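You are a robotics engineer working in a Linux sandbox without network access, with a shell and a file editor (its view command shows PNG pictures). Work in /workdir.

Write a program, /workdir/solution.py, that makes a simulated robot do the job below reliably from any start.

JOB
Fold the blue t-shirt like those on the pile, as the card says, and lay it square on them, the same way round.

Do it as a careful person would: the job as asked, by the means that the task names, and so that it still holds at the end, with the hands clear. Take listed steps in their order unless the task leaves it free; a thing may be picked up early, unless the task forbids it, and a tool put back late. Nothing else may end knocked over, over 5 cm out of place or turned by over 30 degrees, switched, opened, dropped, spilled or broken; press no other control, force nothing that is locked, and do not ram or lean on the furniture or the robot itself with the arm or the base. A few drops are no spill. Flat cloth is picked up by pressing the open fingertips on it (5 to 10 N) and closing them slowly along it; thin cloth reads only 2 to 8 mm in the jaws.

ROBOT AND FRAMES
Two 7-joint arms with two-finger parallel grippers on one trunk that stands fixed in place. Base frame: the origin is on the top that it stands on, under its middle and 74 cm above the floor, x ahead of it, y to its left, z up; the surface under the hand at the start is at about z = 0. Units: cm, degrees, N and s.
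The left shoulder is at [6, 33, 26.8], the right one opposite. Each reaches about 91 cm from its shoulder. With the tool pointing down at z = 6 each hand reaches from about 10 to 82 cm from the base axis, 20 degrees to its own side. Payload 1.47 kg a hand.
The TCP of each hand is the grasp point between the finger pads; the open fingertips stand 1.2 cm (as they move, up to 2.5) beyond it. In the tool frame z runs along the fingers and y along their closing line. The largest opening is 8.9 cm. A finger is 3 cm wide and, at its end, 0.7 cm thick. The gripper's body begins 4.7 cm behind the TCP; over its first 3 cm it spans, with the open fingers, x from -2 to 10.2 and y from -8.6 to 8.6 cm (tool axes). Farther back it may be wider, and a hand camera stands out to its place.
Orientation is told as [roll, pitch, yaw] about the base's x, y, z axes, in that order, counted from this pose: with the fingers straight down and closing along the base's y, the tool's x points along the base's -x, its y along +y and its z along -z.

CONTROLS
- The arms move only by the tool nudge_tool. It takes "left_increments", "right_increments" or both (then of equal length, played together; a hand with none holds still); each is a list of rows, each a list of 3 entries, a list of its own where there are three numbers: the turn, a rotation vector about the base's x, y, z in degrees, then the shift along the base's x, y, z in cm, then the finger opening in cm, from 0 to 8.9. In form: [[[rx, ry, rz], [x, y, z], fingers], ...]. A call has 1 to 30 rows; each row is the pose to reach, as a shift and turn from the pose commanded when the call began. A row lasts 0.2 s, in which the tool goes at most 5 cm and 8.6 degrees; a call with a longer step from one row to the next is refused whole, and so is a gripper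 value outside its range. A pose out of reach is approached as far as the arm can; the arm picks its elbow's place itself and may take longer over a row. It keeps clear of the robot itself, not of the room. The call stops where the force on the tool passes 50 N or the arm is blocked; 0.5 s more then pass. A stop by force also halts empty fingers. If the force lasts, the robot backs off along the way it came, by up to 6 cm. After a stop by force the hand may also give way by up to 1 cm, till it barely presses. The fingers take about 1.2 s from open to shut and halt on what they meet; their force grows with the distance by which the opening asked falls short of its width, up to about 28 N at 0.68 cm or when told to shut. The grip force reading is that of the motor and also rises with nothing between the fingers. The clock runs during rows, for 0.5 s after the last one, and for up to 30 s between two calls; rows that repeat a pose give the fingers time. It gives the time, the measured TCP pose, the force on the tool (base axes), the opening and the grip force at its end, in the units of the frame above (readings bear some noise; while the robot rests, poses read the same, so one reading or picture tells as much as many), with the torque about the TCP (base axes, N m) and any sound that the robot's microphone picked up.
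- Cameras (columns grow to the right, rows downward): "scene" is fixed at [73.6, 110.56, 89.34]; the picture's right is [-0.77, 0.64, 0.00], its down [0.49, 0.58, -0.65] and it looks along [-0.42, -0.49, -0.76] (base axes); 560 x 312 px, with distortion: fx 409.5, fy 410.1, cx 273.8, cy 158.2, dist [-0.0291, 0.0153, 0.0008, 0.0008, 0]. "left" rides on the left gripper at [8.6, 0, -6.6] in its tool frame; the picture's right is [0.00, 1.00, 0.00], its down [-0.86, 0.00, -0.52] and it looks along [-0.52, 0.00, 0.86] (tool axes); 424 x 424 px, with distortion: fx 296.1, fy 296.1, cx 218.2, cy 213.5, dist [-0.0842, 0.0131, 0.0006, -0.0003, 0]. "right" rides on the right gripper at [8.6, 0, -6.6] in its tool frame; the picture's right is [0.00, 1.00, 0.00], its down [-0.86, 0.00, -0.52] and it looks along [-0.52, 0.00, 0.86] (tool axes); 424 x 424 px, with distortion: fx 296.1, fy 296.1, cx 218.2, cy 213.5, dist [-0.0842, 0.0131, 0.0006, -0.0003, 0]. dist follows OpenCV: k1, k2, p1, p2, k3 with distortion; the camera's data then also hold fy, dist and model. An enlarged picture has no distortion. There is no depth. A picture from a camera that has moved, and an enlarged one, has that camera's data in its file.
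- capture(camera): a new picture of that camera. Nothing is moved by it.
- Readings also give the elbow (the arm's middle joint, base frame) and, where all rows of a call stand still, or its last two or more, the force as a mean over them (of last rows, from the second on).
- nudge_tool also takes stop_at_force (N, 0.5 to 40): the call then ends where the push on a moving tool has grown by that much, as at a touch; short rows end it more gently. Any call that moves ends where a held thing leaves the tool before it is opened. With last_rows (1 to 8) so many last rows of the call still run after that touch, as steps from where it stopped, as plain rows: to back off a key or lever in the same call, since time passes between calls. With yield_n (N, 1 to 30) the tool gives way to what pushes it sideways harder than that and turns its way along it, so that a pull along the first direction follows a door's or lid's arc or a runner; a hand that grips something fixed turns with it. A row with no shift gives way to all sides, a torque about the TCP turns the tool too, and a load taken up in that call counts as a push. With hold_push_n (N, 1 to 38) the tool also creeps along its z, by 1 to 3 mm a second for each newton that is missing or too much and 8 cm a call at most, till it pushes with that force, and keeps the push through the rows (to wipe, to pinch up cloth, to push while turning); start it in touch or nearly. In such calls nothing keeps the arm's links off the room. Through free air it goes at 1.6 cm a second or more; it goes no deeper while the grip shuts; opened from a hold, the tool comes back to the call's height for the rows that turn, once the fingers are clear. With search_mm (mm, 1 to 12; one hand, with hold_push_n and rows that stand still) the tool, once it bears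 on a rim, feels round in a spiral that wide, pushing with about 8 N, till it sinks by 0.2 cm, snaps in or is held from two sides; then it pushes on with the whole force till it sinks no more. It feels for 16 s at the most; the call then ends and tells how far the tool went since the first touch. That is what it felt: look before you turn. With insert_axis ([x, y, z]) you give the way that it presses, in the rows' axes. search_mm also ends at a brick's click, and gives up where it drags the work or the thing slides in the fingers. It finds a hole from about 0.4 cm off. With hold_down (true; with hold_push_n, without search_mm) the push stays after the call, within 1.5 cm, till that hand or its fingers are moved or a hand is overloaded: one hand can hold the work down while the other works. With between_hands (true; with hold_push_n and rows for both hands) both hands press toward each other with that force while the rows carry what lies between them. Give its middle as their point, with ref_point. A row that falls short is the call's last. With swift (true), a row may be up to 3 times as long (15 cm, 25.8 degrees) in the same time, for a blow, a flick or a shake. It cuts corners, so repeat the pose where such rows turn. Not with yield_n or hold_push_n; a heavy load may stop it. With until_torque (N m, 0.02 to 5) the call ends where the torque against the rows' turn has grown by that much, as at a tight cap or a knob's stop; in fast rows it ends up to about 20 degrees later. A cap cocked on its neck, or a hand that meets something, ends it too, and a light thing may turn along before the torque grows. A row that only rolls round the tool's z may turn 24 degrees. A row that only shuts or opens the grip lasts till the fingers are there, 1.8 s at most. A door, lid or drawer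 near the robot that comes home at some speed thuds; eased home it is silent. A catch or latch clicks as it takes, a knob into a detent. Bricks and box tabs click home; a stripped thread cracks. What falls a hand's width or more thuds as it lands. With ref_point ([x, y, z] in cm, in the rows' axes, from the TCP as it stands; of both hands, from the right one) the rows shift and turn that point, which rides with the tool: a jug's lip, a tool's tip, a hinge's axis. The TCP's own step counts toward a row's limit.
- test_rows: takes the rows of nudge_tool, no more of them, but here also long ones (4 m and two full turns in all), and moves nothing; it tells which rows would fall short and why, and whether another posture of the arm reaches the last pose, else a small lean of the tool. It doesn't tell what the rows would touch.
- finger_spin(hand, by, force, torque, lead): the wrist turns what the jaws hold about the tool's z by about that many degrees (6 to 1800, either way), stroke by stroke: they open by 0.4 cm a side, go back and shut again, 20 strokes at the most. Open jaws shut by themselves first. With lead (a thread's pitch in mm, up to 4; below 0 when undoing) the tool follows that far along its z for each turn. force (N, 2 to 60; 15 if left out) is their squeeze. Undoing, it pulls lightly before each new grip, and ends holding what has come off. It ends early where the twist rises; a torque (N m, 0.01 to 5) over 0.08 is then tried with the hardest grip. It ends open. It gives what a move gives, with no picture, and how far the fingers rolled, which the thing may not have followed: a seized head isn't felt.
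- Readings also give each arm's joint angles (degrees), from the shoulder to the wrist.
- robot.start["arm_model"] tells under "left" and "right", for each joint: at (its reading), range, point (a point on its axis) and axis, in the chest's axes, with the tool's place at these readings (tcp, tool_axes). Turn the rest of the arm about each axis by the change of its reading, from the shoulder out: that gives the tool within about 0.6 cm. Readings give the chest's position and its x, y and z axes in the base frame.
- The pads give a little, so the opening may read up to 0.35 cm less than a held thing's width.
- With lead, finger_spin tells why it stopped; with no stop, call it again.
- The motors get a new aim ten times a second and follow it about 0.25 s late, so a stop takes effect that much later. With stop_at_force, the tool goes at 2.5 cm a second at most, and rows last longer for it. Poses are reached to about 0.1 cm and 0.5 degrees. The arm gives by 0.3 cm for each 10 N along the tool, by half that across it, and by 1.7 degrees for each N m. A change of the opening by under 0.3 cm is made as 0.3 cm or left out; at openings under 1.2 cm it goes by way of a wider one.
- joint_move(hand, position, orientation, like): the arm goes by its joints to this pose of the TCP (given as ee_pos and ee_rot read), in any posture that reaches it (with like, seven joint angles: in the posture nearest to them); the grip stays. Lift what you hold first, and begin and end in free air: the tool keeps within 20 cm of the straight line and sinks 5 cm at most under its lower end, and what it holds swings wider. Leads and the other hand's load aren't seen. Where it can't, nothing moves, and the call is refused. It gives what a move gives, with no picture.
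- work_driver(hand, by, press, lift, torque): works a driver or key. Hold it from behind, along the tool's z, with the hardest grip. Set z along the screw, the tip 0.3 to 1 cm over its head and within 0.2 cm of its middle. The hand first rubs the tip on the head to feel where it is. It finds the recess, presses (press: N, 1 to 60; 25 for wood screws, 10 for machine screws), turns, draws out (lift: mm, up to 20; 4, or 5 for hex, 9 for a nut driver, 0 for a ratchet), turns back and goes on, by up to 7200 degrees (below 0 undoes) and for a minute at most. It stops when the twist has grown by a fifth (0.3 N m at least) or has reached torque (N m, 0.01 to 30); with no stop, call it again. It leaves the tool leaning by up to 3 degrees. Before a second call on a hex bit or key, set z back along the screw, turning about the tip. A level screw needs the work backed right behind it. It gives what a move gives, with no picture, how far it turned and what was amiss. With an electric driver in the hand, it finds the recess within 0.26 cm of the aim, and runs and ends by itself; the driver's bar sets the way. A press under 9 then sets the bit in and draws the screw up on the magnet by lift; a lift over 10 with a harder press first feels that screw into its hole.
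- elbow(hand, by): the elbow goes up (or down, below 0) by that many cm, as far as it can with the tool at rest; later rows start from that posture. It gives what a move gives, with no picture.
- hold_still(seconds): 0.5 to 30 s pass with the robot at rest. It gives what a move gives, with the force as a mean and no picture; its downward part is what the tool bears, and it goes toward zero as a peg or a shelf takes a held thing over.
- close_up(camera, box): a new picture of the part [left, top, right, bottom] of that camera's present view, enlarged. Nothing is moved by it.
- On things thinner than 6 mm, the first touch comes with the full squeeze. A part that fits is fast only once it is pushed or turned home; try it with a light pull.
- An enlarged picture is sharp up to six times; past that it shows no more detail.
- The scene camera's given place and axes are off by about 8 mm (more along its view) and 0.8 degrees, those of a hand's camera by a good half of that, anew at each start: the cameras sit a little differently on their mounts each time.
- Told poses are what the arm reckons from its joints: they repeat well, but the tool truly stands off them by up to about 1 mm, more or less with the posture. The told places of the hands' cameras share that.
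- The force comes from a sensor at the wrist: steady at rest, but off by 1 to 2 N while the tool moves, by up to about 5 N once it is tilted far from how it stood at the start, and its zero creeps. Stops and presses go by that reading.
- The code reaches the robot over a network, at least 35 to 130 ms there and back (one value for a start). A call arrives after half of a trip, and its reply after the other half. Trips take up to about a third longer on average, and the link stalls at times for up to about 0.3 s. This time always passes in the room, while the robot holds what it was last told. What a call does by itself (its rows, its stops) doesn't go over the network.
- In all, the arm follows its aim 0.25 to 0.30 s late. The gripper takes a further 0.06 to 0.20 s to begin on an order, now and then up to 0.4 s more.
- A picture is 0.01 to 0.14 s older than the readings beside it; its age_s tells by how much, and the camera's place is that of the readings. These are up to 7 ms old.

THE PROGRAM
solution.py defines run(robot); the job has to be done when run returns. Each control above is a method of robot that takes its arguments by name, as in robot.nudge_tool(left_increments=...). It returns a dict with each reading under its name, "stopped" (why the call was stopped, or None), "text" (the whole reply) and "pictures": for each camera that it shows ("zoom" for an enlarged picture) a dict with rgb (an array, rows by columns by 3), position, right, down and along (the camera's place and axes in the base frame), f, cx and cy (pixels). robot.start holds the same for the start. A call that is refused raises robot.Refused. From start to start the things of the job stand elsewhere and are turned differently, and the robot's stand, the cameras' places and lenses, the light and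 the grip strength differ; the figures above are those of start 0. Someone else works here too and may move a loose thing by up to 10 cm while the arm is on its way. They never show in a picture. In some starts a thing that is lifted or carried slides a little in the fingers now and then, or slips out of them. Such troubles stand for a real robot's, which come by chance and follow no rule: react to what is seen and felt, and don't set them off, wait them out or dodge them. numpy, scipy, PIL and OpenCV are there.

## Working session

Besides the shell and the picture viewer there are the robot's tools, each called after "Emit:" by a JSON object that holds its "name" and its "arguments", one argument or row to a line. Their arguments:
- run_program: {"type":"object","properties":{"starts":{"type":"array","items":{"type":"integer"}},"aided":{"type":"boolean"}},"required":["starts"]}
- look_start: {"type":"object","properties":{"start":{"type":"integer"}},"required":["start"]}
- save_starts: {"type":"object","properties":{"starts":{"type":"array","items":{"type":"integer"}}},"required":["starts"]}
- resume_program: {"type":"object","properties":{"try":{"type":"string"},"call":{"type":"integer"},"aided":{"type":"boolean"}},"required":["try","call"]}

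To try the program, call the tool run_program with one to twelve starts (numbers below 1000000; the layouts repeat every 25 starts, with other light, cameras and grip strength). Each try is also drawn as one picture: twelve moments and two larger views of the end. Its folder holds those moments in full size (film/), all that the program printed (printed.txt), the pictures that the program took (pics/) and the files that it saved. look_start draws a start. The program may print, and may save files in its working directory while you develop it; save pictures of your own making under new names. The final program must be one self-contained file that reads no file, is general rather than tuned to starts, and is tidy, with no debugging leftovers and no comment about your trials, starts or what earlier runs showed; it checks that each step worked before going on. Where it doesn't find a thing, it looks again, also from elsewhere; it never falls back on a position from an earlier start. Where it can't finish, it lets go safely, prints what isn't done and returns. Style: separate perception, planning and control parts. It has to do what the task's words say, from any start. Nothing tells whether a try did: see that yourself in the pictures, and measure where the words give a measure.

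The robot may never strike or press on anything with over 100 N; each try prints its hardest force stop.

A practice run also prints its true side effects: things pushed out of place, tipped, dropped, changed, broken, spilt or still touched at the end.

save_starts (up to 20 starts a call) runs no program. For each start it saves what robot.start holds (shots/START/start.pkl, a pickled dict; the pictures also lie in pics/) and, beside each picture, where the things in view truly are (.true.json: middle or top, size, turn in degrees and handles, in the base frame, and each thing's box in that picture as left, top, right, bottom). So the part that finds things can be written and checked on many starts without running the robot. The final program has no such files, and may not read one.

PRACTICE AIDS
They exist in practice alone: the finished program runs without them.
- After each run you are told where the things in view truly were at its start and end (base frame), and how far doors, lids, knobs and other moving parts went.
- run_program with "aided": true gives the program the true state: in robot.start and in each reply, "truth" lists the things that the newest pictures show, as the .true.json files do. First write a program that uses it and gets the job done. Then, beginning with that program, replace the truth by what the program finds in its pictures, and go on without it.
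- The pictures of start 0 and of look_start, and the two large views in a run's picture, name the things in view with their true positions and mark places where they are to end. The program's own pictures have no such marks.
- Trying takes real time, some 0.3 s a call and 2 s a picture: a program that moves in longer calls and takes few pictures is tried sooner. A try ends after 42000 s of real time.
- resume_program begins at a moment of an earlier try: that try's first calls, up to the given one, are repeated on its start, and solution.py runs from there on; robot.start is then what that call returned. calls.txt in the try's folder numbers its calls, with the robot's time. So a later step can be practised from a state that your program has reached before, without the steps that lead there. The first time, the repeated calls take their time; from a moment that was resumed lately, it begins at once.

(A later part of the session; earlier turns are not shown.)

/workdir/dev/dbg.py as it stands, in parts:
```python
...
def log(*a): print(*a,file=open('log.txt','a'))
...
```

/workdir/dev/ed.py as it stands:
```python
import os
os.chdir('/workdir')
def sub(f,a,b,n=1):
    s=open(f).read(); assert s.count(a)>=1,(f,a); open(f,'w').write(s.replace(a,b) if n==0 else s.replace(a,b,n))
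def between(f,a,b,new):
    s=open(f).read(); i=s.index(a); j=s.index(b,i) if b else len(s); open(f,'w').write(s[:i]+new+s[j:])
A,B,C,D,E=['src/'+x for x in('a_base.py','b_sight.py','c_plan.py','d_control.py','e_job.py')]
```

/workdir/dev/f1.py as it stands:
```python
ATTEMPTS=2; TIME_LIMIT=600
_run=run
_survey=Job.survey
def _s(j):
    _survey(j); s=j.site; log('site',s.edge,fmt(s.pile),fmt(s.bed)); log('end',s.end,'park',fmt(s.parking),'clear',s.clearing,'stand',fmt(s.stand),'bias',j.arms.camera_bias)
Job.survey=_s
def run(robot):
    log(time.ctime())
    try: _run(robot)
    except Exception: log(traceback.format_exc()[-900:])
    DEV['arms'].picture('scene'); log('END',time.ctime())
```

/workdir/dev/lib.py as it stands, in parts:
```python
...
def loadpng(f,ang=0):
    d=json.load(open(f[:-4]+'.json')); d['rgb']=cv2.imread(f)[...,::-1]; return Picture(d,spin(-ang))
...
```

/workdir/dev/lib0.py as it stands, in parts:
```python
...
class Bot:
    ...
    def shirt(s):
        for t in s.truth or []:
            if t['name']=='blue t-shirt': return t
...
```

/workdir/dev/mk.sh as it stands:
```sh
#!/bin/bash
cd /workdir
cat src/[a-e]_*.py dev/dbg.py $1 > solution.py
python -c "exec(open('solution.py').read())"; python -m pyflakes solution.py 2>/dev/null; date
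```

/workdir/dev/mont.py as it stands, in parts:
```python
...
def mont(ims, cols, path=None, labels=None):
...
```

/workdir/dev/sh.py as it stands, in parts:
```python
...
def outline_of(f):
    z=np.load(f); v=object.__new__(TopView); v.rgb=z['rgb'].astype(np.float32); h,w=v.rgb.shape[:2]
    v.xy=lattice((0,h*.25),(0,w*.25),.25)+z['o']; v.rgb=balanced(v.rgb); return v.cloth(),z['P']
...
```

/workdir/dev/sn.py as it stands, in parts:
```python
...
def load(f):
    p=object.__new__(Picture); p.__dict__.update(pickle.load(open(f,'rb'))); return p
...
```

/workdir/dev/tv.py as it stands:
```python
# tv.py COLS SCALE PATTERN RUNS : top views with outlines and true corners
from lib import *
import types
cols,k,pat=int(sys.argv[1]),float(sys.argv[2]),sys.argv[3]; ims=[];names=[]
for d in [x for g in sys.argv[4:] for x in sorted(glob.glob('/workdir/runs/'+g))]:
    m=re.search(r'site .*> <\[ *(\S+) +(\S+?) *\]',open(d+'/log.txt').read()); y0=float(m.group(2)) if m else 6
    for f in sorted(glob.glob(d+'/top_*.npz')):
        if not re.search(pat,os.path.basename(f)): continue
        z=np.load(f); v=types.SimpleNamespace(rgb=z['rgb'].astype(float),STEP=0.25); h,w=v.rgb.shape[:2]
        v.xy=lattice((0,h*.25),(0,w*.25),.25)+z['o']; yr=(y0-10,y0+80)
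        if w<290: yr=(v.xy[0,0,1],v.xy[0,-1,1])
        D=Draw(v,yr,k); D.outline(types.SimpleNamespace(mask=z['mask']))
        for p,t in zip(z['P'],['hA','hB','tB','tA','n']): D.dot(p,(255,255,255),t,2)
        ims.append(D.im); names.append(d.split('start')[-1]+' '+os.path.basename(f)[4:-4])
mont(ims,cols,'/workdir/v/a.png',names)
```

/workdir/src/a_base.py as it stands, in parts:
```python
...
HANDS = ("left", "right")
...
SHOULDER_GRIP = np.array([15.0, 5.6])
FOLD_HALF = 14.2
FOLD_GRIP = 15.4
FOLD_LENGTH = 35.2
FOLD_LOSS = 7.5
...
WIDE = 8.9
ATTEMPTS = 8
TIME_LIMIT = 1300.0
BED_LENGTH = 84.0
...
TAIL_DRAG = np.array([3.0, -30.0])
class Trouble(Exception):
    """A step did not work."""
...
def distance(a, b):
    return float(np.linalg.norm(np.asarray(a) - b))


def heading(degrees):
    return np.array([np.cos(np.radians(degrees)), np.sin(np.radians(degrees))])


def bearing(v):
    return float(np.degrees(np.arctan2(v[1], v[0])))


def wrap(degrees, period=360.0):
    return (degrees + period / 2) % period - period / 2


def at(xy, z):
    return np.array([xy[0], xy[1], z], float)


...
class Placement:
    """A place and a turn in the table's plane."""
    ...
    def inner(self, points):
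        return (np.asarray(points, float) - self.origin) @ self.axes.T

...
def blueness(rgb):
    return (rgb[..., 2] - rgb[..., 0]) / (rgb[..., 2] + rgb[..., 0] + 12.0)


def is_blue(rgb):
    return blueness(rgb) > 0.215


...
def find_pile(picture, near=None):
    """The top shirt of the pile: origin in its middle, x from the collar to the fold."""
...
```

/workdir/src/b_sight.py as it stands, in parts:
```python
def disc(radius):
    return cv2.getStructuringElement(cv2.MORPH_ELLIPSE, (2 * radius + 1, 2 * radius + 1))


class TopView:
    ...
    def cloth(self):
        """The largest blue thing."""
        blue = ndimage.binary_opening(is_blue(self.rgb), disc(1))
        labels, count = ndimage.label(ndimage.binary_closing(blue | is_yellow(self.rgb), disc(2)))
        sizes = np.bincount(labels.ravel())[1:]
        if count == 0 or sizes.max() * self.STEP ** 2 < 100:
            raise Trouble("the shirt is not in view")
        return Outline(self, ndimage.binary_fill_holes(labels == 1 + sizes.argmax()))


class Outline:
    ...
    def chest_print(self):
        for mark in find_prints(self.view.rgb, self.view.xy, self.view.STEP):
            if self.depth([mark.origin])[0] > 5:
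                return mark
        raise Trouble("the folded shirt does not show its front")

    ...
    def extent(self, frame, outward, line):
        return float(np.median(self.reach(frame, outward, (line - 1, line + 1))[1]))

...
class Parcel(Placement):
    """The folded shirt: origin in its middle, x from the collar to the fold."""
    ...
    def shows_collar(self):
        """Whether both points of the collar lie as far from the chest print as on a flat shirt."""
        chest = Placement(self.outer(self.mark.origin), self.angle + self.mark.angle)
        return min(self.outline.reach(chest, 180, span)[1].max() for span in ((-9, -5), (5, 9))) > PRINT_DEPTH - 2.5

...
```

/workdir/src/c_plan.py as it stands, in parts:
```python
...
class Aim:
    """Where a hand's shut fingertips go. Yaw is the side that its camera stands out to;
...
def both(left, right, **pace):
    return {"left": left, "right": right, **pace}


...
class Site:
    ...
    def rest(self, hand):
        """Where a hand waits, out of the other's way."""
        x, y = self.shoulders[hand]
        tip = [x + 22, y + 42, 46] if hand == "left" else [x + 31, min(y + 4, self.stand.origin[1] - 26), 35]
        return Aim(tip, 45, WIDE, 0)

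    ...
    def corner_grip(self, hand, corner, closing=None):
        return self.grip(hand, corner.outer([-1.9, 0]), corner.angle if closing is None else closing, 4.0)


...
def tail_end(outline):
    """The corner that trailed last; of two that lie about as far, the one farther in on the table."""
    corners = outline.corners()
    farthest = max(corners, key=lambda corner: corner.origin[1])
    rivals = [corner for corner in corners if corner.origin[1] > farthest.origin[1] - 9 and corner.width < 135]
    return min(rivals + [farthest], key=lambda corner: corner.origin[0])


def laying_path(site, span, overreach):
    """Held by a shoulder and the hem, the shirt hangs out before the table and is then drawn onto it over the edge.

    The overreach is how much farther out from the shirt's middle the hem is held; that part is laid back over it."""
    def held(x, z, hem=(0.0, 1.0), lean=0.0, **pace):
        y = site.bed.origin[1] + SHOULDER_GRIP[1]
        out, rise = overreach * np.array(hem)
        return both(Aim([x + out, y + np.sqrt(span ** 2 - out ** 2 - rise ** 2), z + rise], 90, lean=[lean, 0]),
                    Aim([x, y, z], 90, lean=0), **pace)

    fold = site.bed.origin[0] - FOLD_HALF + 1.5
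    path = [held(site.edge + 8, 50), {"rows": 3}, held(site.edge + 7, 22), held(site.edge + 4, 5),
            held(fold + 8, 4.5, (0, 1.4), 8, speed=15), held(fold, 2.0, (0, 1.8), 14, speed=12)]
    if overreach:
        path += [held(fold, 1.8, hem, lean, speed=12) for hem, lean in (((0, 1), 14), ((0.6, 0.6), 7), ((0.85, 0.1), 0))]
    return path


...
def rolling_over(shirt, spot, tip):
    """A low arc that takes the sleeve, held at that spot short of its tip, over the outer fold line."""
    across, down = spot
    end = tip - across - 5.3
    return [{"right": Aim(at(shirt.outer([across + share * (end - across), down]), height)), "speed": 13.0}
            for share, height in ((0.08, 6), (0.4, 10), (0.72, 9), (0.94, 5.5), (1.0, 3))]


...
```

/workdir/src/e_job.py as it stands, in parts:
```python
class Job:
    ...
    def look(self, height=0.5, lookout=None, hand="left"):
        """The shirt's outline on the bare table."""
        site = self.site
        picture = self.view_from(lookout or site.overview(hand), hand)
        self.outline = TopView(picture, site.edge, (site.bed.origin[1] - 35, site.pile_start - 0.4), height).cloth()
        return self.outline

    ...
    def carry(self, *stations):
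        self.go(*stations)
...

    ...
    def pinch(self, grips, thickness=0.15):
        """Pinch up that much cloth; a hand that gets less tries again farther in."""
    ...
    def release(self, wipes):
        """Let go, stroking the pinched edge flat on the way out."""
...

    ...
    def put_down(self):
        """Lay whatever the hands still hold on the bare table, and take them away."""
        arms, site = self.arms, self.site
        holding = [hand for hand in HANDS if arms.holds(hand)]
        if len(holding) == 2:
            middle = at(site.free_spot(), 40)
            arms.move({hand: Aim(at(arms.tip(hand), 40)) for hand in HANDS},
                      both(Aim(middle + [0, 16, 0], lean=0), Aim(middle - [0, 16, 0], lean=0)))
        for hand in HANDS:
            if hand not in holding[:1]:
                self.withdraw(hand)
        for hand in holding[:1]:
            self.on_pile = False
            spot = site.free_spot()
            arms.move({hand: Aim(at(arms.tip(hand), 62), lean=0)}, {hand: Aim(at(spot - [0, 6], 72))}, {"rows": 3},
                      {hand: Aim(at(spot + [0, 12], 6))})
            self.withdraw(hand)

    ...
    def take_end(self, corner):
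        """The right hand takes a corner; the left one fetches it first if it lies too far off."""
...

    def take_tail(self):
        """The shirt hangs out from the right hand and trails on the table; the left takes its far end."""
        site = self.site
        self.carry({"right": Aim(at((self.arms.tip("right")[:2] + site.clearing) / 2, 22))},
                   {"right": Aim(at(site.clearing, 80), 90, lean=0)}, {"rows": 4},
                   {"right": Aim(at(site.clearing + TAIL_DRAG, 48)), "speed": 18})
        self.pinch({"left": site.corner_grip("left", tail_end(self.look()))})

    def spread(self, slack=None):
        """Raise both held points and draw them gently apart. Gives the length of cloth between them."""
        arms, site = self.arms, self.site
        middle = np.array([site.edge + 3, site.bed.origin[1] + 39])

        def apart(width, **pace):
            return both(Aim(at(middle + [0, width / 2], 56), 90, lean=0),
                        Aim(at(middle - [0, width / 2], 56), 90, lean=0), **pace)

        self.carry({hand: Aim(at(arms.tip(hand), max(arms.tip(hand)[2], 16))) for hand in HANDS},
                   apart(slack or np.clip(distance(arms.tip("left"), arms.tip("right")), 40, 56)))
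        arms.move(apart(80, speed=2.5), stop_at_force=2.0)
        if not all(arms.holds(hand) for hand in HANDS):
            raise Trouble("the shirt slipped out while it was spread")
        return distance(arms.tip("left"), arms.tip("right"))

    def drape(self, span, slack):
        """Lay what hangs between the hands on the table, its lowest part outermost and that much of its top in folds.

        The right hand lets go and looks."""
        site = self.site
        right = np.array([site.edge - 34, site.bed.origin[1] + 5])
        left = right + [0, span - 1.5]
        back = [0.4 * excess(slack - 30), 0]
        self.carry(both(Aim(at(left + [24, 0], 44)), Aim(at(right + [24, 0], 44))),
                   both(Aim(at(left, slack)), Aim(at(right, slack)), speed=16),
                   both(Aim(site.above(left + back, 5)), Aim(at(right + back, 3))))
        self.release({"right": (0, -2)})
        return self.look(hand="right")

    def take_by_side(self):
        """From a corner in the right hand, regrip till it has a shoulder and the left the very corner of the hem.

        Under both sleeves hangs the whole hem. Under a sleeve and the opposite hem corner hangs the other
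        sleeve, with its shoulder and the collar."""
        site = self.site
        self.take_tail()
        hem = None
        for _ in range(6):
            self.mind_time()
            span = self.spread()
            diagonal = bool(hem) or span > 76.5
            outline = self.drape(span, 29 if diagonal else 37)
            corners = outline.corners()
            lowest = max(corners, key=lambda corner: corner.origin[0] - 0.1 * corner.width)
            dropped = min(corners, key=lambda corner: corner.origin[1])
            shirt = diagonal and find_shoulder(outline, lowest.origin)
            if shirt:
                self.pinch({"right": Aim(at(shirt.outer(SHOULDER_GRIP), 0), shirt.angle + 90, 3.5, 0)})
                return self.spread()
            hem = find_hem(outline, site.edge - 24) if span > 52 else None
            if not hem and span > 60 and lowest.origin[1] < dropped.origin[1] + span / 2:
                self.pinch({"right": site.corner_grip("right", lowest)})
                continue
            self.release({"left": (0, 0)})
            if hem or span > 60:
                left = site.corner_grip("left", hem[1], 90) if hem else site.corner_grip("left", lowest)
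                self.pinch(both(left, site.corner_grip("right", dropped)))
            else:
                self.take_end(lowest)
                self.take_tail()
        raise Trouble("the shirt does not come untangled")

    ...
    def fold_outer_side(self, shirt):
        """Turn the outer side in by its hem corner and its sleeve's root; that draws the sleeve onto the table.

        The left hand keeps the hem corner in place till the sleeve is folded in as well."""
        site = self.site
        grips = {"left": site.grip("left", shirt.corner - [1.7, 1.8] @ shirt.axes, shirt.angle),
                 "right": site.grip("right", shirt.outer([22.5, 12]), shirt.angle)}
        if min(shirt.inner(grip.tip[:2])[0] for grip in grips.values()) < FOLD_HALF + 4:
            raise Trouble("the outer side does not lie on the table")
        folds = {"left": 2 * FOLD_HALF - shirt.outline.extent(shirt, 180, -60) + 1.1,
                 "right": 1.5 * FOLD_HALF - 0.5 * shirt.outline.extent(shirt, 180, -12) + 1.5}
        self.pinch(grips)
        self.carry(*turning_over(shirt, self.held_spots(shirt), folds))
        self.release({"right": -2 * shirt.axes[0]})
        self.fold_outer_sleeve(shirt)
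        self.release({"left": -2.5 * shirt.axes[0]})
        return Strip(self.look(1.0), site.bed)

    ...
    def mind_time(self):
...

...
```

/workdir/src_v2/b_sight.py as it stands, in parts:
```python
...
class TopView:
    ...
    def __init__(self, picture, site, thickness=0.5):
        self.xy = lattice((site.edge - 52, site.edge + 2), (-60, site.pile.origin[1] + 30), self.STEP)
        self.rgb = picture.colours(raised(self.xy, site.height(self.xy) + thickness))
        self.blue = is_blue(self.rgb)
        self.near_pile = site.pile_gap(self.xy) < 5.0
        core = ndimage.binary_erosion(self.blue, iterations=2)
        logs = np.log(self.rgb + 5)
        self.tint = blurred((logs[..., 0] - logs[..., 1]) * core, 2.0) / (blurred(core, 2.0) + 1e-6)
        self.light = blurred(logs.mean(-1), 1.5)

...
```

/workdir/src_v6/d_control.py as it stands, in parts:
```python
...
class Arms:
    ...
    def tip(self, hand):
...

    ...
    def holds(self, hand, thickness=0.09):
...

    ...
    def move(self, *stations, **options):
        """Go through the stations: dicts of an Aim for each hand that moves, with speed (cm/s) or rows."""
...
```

View /workdir/v/a.png

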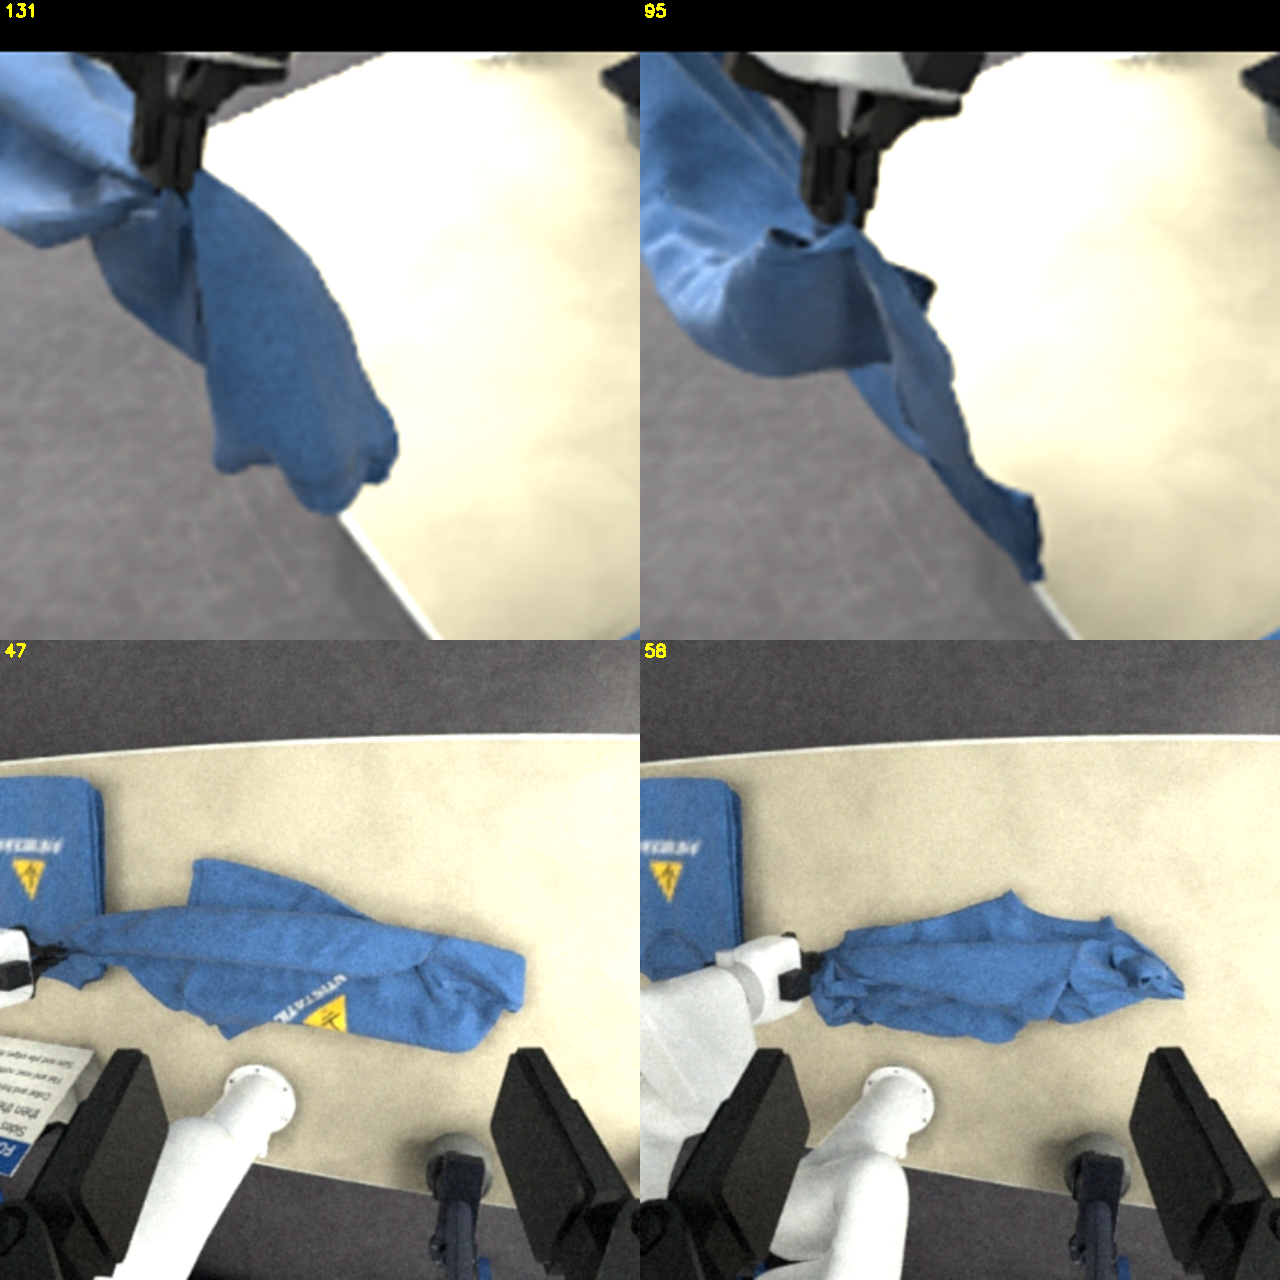

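```bash
cd /workdir; nproc; python - <<'EOF'
import re
for r in (50,61):
    L=open(f'runs/031_start{r}/log.txt').read().split('\n'); T=0; prev=0; name=''
    for l in L:
        if l.startswith('>>'): name=l.split()[1]; first=True
        m=re.match(r'#(\d+) \w+ real (\d+) t=([\d.]+)',l)
        if m:
            T+=int(m[2]); t=float(m[3])
            if name=='drape' and first: print(r,m[1],'at min',T//60,'real',m[2],'sim',round(t-prev,1))
            prev=t; first=False
    print(T/60)
EOF
cd dev; cat > /tmp/y.py <<'EOF'
from sh import *
ims=[]
for f in ['031_start44/top_126_turn_round','031_start44/top_144_turn_round','031_start44/top_116_finish_parcel','031_start61/top_129_turn_round']:
    o,P=outline_of('/workdir/runs/'+f+'.npz'); rgb=o.view.rgb; xy=o.view.xy; m=o.chest_print(); d=np.linalg.norm(xy-m.origin,axis=-1); ring=(d>5)&(d<10)
    cloth=np.median(rgb[ring&is_blue(rgb)],0); pale=(d<10.5)&(rgb[...,0]>1.6*cloth[0])&(rgb[...,2]>1.05*cloth[2]); print(f,m.angle,cloth)
    im=np.clip(rgb[...,::-1]*1.2,0,255).astype(np.uint8); i,j=((m.origin-xy[0,0])/.25).astype(int); a=im[i-60:i+60,j-60:j+60].copy(); im[pale]=(0,0,255)
    ims+=[cv2.resize(x,(360,360),interpolation=cv2.INTER_NEAREST) for x in(a,im[i-60:i+60,j-60:j+60])]
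mont(ims,4,'/workdir/v/b.png',['']*8)
EOF
PYTHONPATH=.:$PYTHONPATH python /tmp/y.py; cd ..; python dev/tv.py 3 1.25 '_1[23]._open|_140' 031_start28
```

```text
2
50 43 at min 11 real 45 sim 4.8
50 55 at min 16 real 54 sim 5.9
50 74 at min 24 real 53 sim 4.9
50 84 at min 30 real 69 sim 5.2
50 103 at min 39 real 59 sim 5.6
50 115 at min 46 real 60 sim 5.5
50 161 at min 68 real 73 sim 6.2
50 173 at min 75 real 63 sim 5.8
50 192 at min 83 real 60 sim 5.7
50 202 at min 90 real 55 sim 5.6
96.78333333333333
61 37 at min 9 real 51 sim 5.5
61 49 at min 15 real 45 sim 4.7
61 61 at min 23 real 55 sim 4.7
59.983333333333334
031_start44/top_126_turn_round 117.10332624040723 [ 47.9  76.3 124.7]
031_start44/top_144_turn_round -8.088752576972631 [ 48.  75. 123.]
031_start44/top_116_finish_parcel -86.46314980591048 [ 51.3  80.  132.2]
031_start61/top_129_turn_round -0.3361578534590998 [ 64.9 101.4 160.7]
```

View /workdir/v/b.png

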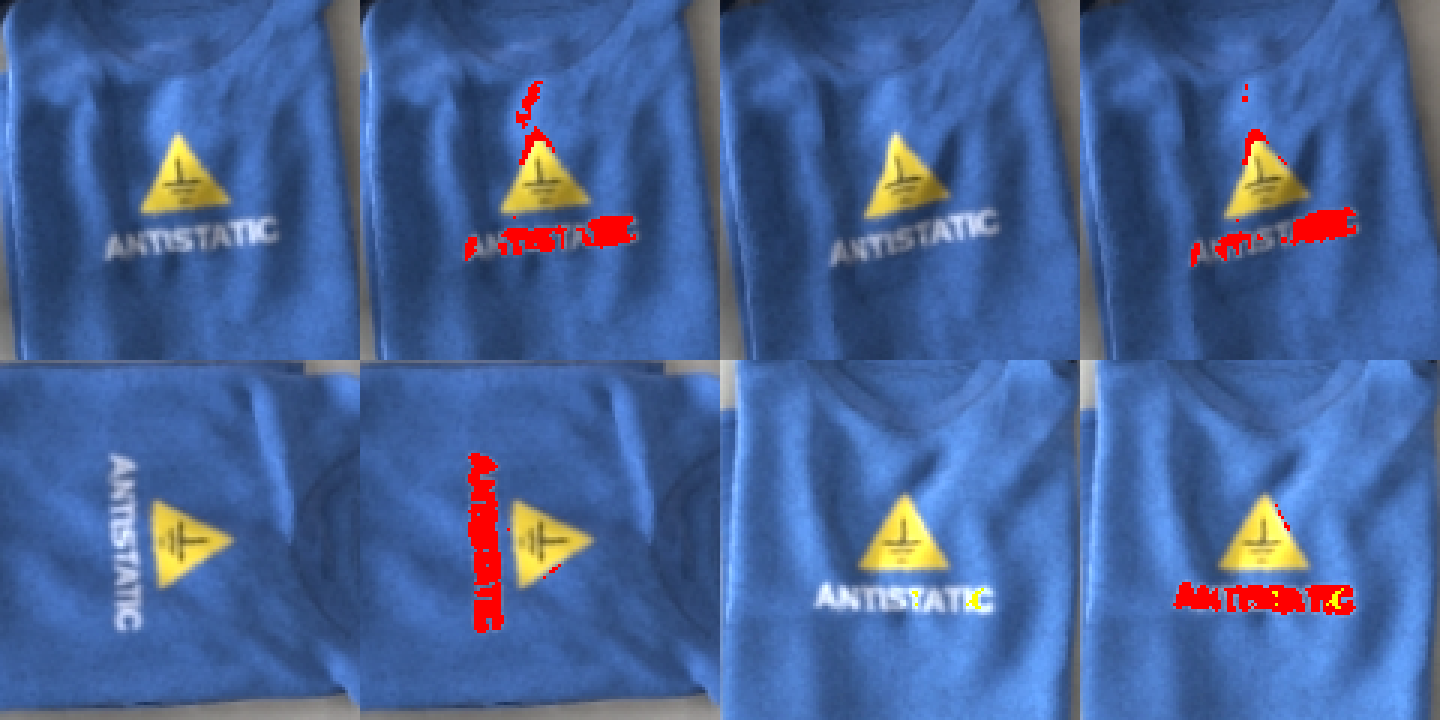

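View /workdir/v/a.png

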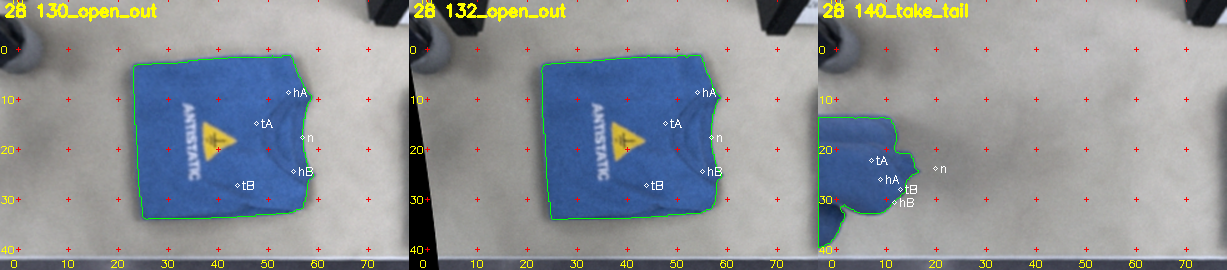

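```bash
cd /workdir; cat > /tmp/x.py <<'EOF'
from ed import *
between(A,'''        distance = np.linalg.norm(xy - middle, axis=-1)''','''    return prints''','''        radii = np.linalg.norm(xy - middle, axis=-1)
        ring = (radii > 5) & (radii < 10)
        if blue[ring].mean() < 0.6:
            continue
        cloth = np.median(rgb[ring & blue], axis=0)
        pale = (blueness(rgb) < 0.68 * blueness(cloth)) & (rgb[..., 0] > 1.15 * cloth[0])
        letters = xy[pale & (radii < 10.5) & ~ndimage.binary_dilation(sign, iterations=3)]
        lines = [(abs(Placement(middle, angle).inner(letters) - [4.7, 0]) < [2.0, 9.0]).all(1)
                 for angle in range(0, 360, 5)]
        letters = letters[max(lines, key=np.sum)]
        if len(letters) * step ** 2 < 8:
            continue
        normal = np.linalg.eigh(np.cov(letters.T))[1][:, 0]
        prints.append(Placement(middle, bearing(normal * np.sign(normal @ (letters.mean(0) - middle)))))
''')
EOF
cd dev; PYTHONPATH=. python /tmp/x.py; cat > /tmp/y.py <<'EOF'
from sh import *
for f in sorted(glob.glob('/workdir/runs/0[23][16-9]*/top_*')):
    if re.search('fold_across|turn_round|finish|check_st',f) and '021' not in f:
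        try:
            o,P=outline_of(f); p=Parcel(o); print(f[14:],p.size,round(p.angle,1),p.shows_collar(),p.mark.origin,round(p.mark.angle,1))
        except Exception as e: print(f,e)
old={}; exec(open('/workdir/src_v6/a_base.py').read(),old)
n=0
for f in sorted(glob.glob('/workdir/runs/0[23]*/pics/0[01]*_left.png')+glob.glob('/workdir/keep/p*/*_left.png')+glob.glob('/workdir/shots/*/pics/*_scene.png')):
    p=loadpng(f); a,b=find_pile(p),old['find_pile'](p); n+=1
    if bool(a)!=bool(b) or (a and (distance(a.origin,b.origin)>.3 or abs(wrap(a.angle-b.angle))>1)): print(f,a and (a.origin,a.angle),b and (b.origin,b.angle))
print(n)
o,P=outline_of('/workdir/runs/031_start44/top_126_turn_round.npz'); v=o.view; i,j=((np.array([0,4])-v.xy[0,0])/.25).astype(int)
np.set_printoptions(precision=0); print((100*blueness(v.rgb)[i-16:i+20:2,j-24:j+20:2]).astype(int)); print(v.rgb[i-16:i+20:2,j-24:j+20:2,2].astype(int))
EOF
PYTHONPATH=.:$PYTHONPATH python /tmp/y.py
```

```text
026_start13/top_111_turn_round.npz [37.9 32.1] -93.2 True [0.9 0.5] 7.0
026_start13/top_118_turn_round.npz [37.1 32.8] -0.8 True [0.5 0.5] 5.0
028_start10/top_113_turn_round.npz [35.3 29.6] -88.2 True [0.6 1. ] -5.0
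028_start10/top_123_turn_round.npz [35.6 29.6] -1.7 True [0.5 0.8] -3.5
028_start21/top_112_turn_round.npz [35.9 29.4] -87.0 True [ 1.  -0.4] -3.0
028_start21/top_121_turn_round.npz [36.  29.7] 0.6 True [ 1.1 -0.4] -2.0
028_start21/top_127_turn_round.npz [36. 30.] 1.3 True [ 1.1 -0.2] -0.5
029_start26/top_118_fold_across.npz [36.2 31.8] -86.5 True [ 0.6 -0.7] 1.0
029_start56/top_108_fold_across.npz [33.8 31.6] -82.4 False [-0.6 -0.6] 0.5
031_start28/top_121_finish_parcel.npz [35.  31.5] -86.8 True [1.8 0.5] 2.0
031_start44/top_116_finish_parcel.npz [36.4 28.9] -89.3 True [0.1 0.7] 2.0
031_start44/top_126_turn_round.npz [36.7 29.2] 5.1 True [0.5 0.7] 1.5
031_start44/top_135_turn_round.npz [37.6 29.2] 75.5 True [0.3 0.7] 3.5
031_start44/top_144_turn_round.npz [37.4 29. ] 9.4 True [0.6 0.9] 3.0
031_start44/top_165_check_stack.npz [36.6 30.2] 12.3 True [-0.2  1.2] 3.0
031_start61/top_119_finish_parcel.npz [36.2 29.7] -87.1 True [0.4 0.7] -1.5
031_start61/top_129_turn_round.npz [36.2 30.1] -1.4 True [-0.   0.4] 0.5
031_start61/top_150_check_stack.npz [36.8 31. ] 2.6 True [-0.   0.9] 0.0
162
[[18 19 19 19 16 16 16  8  8  9  7  3  0  0  0  0 -1 -1  0  0  0 -1]
 [17 18 17 17 17 16 17 17 10  9  8  7  2  0  0  0 -1  0  0  0 -1 -1]
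 [22 17 18 15 17 17 18 17 16 13  7  6  3  0  0  0 -1 -1 -1  0 -1 -1]
 [20 17 17 17 18 17 17 17 18 17 14  9  5  1  0 -1 -1 -1 -1 -2 -2 -1]
 [19 18 19 19 16 18 18 18 16 18 17 13  7  3  0 -1 -1 -1 -1 -1 -2 -2]
 [18 17 17 18 17 17 18 18 17 18 17 18 11  6  2  0 -1 -2 -1 -1 -1 -2]
 [19 18 18 19 19 19 18 20 19 18 18 17 17 15  5  0 -1 -1 -1 -1 -1 -1]
 [18 18 18 18 17 18 19 18 17 19 18 18 18 17  9  2 -1  0 -1 -1 -1 -2]
 [19 18 17 18 19 19 19 18 18 19 17 16 17 18 16  3 -1  0 -1 -1 -1  0]
 [18 19 17 19 19 17 18 18 18 18 17 18 18 19 30  9 -1 -1 -1 -1 -1  0]
 [ 8 17 17 19 18 18 18 17 17 18 17 17 18 35 39  7 -1 -1 -1 -1 -1  0]
 [ 8  9 19 20 19 18 17 18 18 18 19 20 32 43 24  7 -1 -1  0  0  0 -1]
 [16  9  9 18 18 17 18 18 16 17 20 33 43 24 10  3 -1  0 -1  0  1  5]
 [ 8 15 10  9 18 19 17 16 19 19 32 41 28 13 10  6  8 10 10 15 23 31]
 [ 6 10 15 10  9 17 18 18 18 30 41 33 19 24 30 28 34 36 36 38 38 39]
 [ 8  7 10  9  8 10 17 18 31 41 31 25 29 36 39 40 41 40 40 40 37 38]
 [ 8  8  8  7  7  7  7 14 36 29 23 31 34 41 40 41 41 40 40 39 41 39]
 [ 7  7  8  8  8  8  7  9 16 18 29 29 40 41 39 39 41 40 40 41 41 41]]
[[ 34  39  30  24  29  28  28  46  50  53  60  77 110 105 105 108 111 114 117 118 121 120]
 [ 34  31  27  30  30  32  34  34  45  47  57  60  92  83  85  89  90  96 103 108 110 113]
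 [ 29  30  29  30  34  33  34  34  35  40  54  57  67  76  78  81  82  86  92  95 100 104]
 [ 31  33  34  34  35  36  37  36  38  36  49  58  60  68  75  74  75  80  83  86  89  95]
 [ 33  35  38  39  38  38  38  38  36  37  37  55  61  60  72  68  73  76  81  82  85  89]
 [ 34  37  39  37  39  39  40  40  39  38  39  38  40  56  69  67  72  76  78  81  84  85]
 [ 36  38  38  36  39  39  40  40  42  40  41  39  39  37  68  65  67  74  76  79  81  83]
 [ 40  40  41  41  39  38  39  40  39  41  40  40  41  41  46  67  67  73  73  76  77  79]
 [ 38  38  39  38  39  39  42  41  40  39  39  38  40  41  38  60  66  69  71  75  75  79]
 [ 35  39  39  39  39  40  42  40  40  42  39  38  41  42  29  49  64  67  69  72  74  76]
 [ 51  37  40  42  38  40  41  39  40  42  40  39  40  29  30  47  61  65  68  68  70  70]
 [ 56  54  36  40  39  41  39  38  40  40  39  42  34  31  44  61  54  61  64  64  64  65]
 [ 24  44  58  37  40  39  37  38  38  39  40  31  29  38  60  49  45  53  57  62  61  66]
 [ 60  26  41  65  38  39  37  38  39  39  28  27  27  45  53  45  48  56  55  64  67  69]
 [105  68  48  42  61  36  38  40  38  29  29  25  39  60  60  71  75  79  76  78  87  81]
 [130 115  80  43  67  68  37  37  33  27  31  45  86  88  83  86  85  83  78  85  93  84]
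 [145 136 126 120 104  97  81  39  32  39  49  79 121  90  83  84  83  80  81  90  93  88]
 [158 135 120 106  92  84  77  65  50  58  54 147 120  88  84  84  83  85  88  96  99  91]]
```

```bash
cd /workdir; cat > /tmp/x.py <<'EOF'
from ed import *
sub(B,'''        blue = ndimage.binary_opening(is_blue(self.rgb), disc(1))
''','''        blue = is_blue(self.rgb)
        if blue.any():
            blue = ndimage.binary_opening(blue & (self.rgb[..., 2] > 0.4 * np.median(self.rgb[blue, 2])), disc(1))
''')
sub(A,'FOLD_HALF = 14.2\nFOLD_GRIP = 15.4','FOLD_HALF = 14.2\nFOLD_GRIP = 15.2\nSTRIP_WIDTH = 27.3')
sub(A,'TIME_LIMIT = 1300.0','TIME_LIMIT = 2200.0')
sub(A,'ATTEMPTS = 8','ATTEMPTS = 12')
sub(E,'''        folds = {"left": 2 * FOLD_HALF - shirt.outline.extent(shirt, 180, -60) + 1.1,
                 "right": 1.5 * FOLD_HALF - 0.5 * shirt.outline.extent(shirt, 180, -12) + 1.5}
''','''        folds = {"left": STRIP_WIDTH - shirt.outline.extent(shirt, 180, -60) + 1.1,
                 "right": 0.75 * STRIP_WIDTH - 0.5 * shirt.outline.extent(shirt, 180, -12) + 2.0}
''')
sub(C,'end = tip - across - 5.3','end = 0.8 * (tip - across) - 5.4')
between(E,'    def take_tail(self):','    def spread(','''    def take_tail(self):
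        """The shirt hangs out from the right hand and trails on the table; the left takes its far end."""
        site = self.site
        end = site.clearing + TAIL_DRAG
        self.carry({"right": Aim(at((self.arms.tip("right")[:2] + site.clearing) / 2, 22))})
        for height in (48, 29):
            self.carry(both(site.rest("left"), Aim()), {"right": Aim(at(site.clearing, height + 32), 90, lean=0)},
                       {"rows": 4}, {"right": Aim(at(end, height)), "speed": 18})
            tail = tail_end(self.look())
            if tail.origin[1] > end[1] + 12:
                break
        self.pinch({"left": site.corner_grip("left", tail)})

''')
between(E,'''        middle = np.array([site.edge + 3, site.bed.origin[1] + 39])''','''        if not all(arms.holds(hand) for hand in HANDS):''','''        self.carry({hand: Aim(at(arms.tip(hand), max(arms.tip(hand)[2], 16))) for hand in HANDS},
                   holding_up(site, slack or np.clip(distance(arms.tip("left"), arms.tip("right")), 40, 56)))
        arms.move({**holding_up(site, 80), "speed": 2.5}, stop_at_force=2.0)
''')
sub(C,'def laying_path(','''def holding_up(site, width, slope=0.0):
    """The hands that far apart before the table's edge, the line between them rising to the left by that angle."""
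    run, rise = width / 2 * heading(slope)
    middle = np.array([site.edge + 3, site.bed.origin[1] + 39, 56 - 0.6 * rise])
    return both(Aim(middle + [0, run, rise], 90, lean=0), Aim(middle - [0, run, rise], 90 - slope, lean=0))


def laying_path(''')
sub(E,'''        hem = None
        for _ in range(6):
            self.mind_time()
            span = self.spread()
            diagonal = bool(hem) or span > 76.5
            outline = self.drape(span, 29 if diagonal else 37)
''','''        hem, by_sleeves = None, False
        for _ in range(8):
            self.mind_time()
            span = self.spread()
            if by_sleeves and span < 60:
                span = self.tip_out(span)
            diagonal = bool(hem) or span > 76.5
            outline = self.drape(span, 29 if diagonal else 37 if by_sleeves else 32)
''')
between(E,'''            if not hem and span > 60 and lowest''','''        raise Trouble("the shirt does not come untangled")''','''            by_sleeves = not hem and span > 60
            if by_sleeves and lowest.origin[1] < dropped.origin[1] + span / 2:
                self.pinch({"right": site.corner_grip("right", lowest)})
                continue
            self.release({"left": (0, 0)})
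            if hem or by_sleeves:
                left = site.corner_grip("left", hem[1], 90) if hem else site.corner_grip("left", lowest)
                self.pinch(both(left, site.corner_grip("right", dropped)))
            else:
                self.take_end(lowest)
                self.take_tail()
''')
sub(E,'    def drape(self','''    def tip_out(self, span):
        """Raise the left hand over the right, so that what lies caught between them falls free, and spread again."""
        self.carry(holding_up(self.site, span - 4, 62), {"rows": 5})
        return self.spread()

    def drape(self''')
sub(E,'''{hand: Aim(at(spot - [0, 6], 72))}, {"rows": 3},
                      {hand: Aim(at(spot + [0, 12], 6))})''','''{hand: Aim(at(spot - [0, 24], 74))},
                      {"rows": 3}, {hand: Aim(at(spot, 46))}, {hand: Aim(at(spot + [0, 14], 6))})''')
sub('dev/f1.py','ATTEMPTS=2; TIME_LIMIT=600','ATTEMPTS=3; TIME_LIMIT=420')
EOF
cd dev; PYTHONPATH=. python /tmp/x.py; cd ..; dev/mk.sh dev/f1.py; python dev/mock.py 13; grep -v '^#' /tmp/mock/log.txt | cut -c1-150 | grep '>>\|!!\|Error\|END' | tr '\n' ' ' | cut -c1-2500; cd dev;  cat > /tmp/y.py <<'EOF'
from sh import *
for f in sorted(glob.glob('/workdir/runs/0[23][189]_*/top_*')):
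    try:
        o,P=outline_of(f); m=np.load(f)['mask']; d=(m^o.mask).sum()/16
        if d>6: print(f[14:],d)
    except Exception as e: print(f,e)
EOF
PYTHONPATH=.:$PYTHONPATH python /tmp/y.py
```

```text
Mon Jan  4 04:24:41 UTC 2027
>> survey () >> fold_and_stack () >> attempt () >> slide_pile (<[15.  91.9] 0.0 >) >> slide (left (<[12.7 65.9] 5.6 > <[15.  91.9] 0.0 >) (-0.5 -3)) >> open_out () >> take_end (<[11.3 52.2] 90.0 82>) >> pinch (r:Aim([11.3 50.3  0. ] y0.0)) >> take_by_side () >> take_tail () >> pinch (l:Aim([11.3 50.3  0. ] y0)) >> spread () >> drape (69.0 32) >> pinch (l:Aim([29.7 64.1  0. ] y0) r:Aim([ 0.7 17.1  0. ] y140)) >> spread () >> drape (68.1 29) >> pinch (r:Aim([16.7 44.1  0. ] y139)) >> spread () >> lay_out (53.0 6.5) >> turn_over (<[11.2  7.3] 0.2 >) >> pinch (l:Aim([25.8 72.   0. ] y90) r:Aim([26.3 12.9  0. ] y90)) >> spread (59.1) >> lay_out (63.1 0.0) >> turn_over (<[11.2  7.3] 0.2 >) >> pinch (l:Aim([25.8 72.   0. ] y90) r:Aim([26.3 12.9  0. ] y90)) >> spread (59.1) >> lay_out (63.1 0.0) >> fold_outer_side (<[11.2  7.3] 0.2 >) >> pinch (l:Aim([32.6 71.9  0. ] y90) r:Aim([33.7 19.3  0. ] y90)) >> fold_outer_sleeve (<[11.2  7.3] 0.2 >) >> pinch (r:Aim([29.4 15.8  0. ] y90)) >> fold_across (<[11.4  7.3] 0.2 >) >> pinch (l:Aim([-0.9 11.9  0. ] y0) r:Aim([23.1 11.8  0. ] y0) 0.2) >> finish_parcel () >> turn_round (<[11.4 52.3] -90.2 [35.8 27.9]>) >> slide (right (<[11.4 52.3] -90.2 [35.8 27.9]> <[13.8 40. ] -85.4 > <[13.8 40. ] -56.5 > <[13.8 40. ] -22.9 > <[13.8 40. ] 9.8 > <[18.8 15. ] 9.8 >) >> slide_pile (<[15.1 50.3] 6.0 >) >> slide (left (<[15.  91.9] -0.0 > <[15.1 50.3] 6.0 >) (-0.5 -3)) >> stack (<[18.8 15. ] 6.0 [36. 28.]>) >> pinch (l:Aim([ 9.  25.9  0.8] y6) r:Aim([32.8 28.4  0.8] y6) 0.7) >> check_stack (<[18.8 15. ] 6.0 [36. 28.]>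 ) >> tidy_up () >> push_pile_home () END Mon Jan  4 04:24:43 2027 
028_start1/top_053_lay_out.npz 6.6875
028_start15/top_039_drape.npz 6.4375
028_start21/top_121_turn_round.npz 7.3125
028_start21/top_127_turn_round.npz 8.6875
029_start40/top_029_take_tail.npz 8.1875
029_start48/top_074_lay_out.npz 6.0625
029_start48/top_086_lay_out.npz 10.0625
029_start56/top_068_lay_out.npz 8.125
029_start56/top_081_lay_out.npz 9.5625
031_start28/top_100_fold_outer_sleeve.npz 6.625
031_start44/top_096_fold_outer_sleeve.npz 9.6875
031_start44/top_126_turn_round.npz 6.75
031_start44/top_135_turn_round.npz 10.0625
031_start50/top_165_drape.npz 6.625
031_start50/top_176_drape.npz 7.0625
031_start50/top_196_drape.npz 6.5
031_start61/top_031_take_tail.npz 6.375
```

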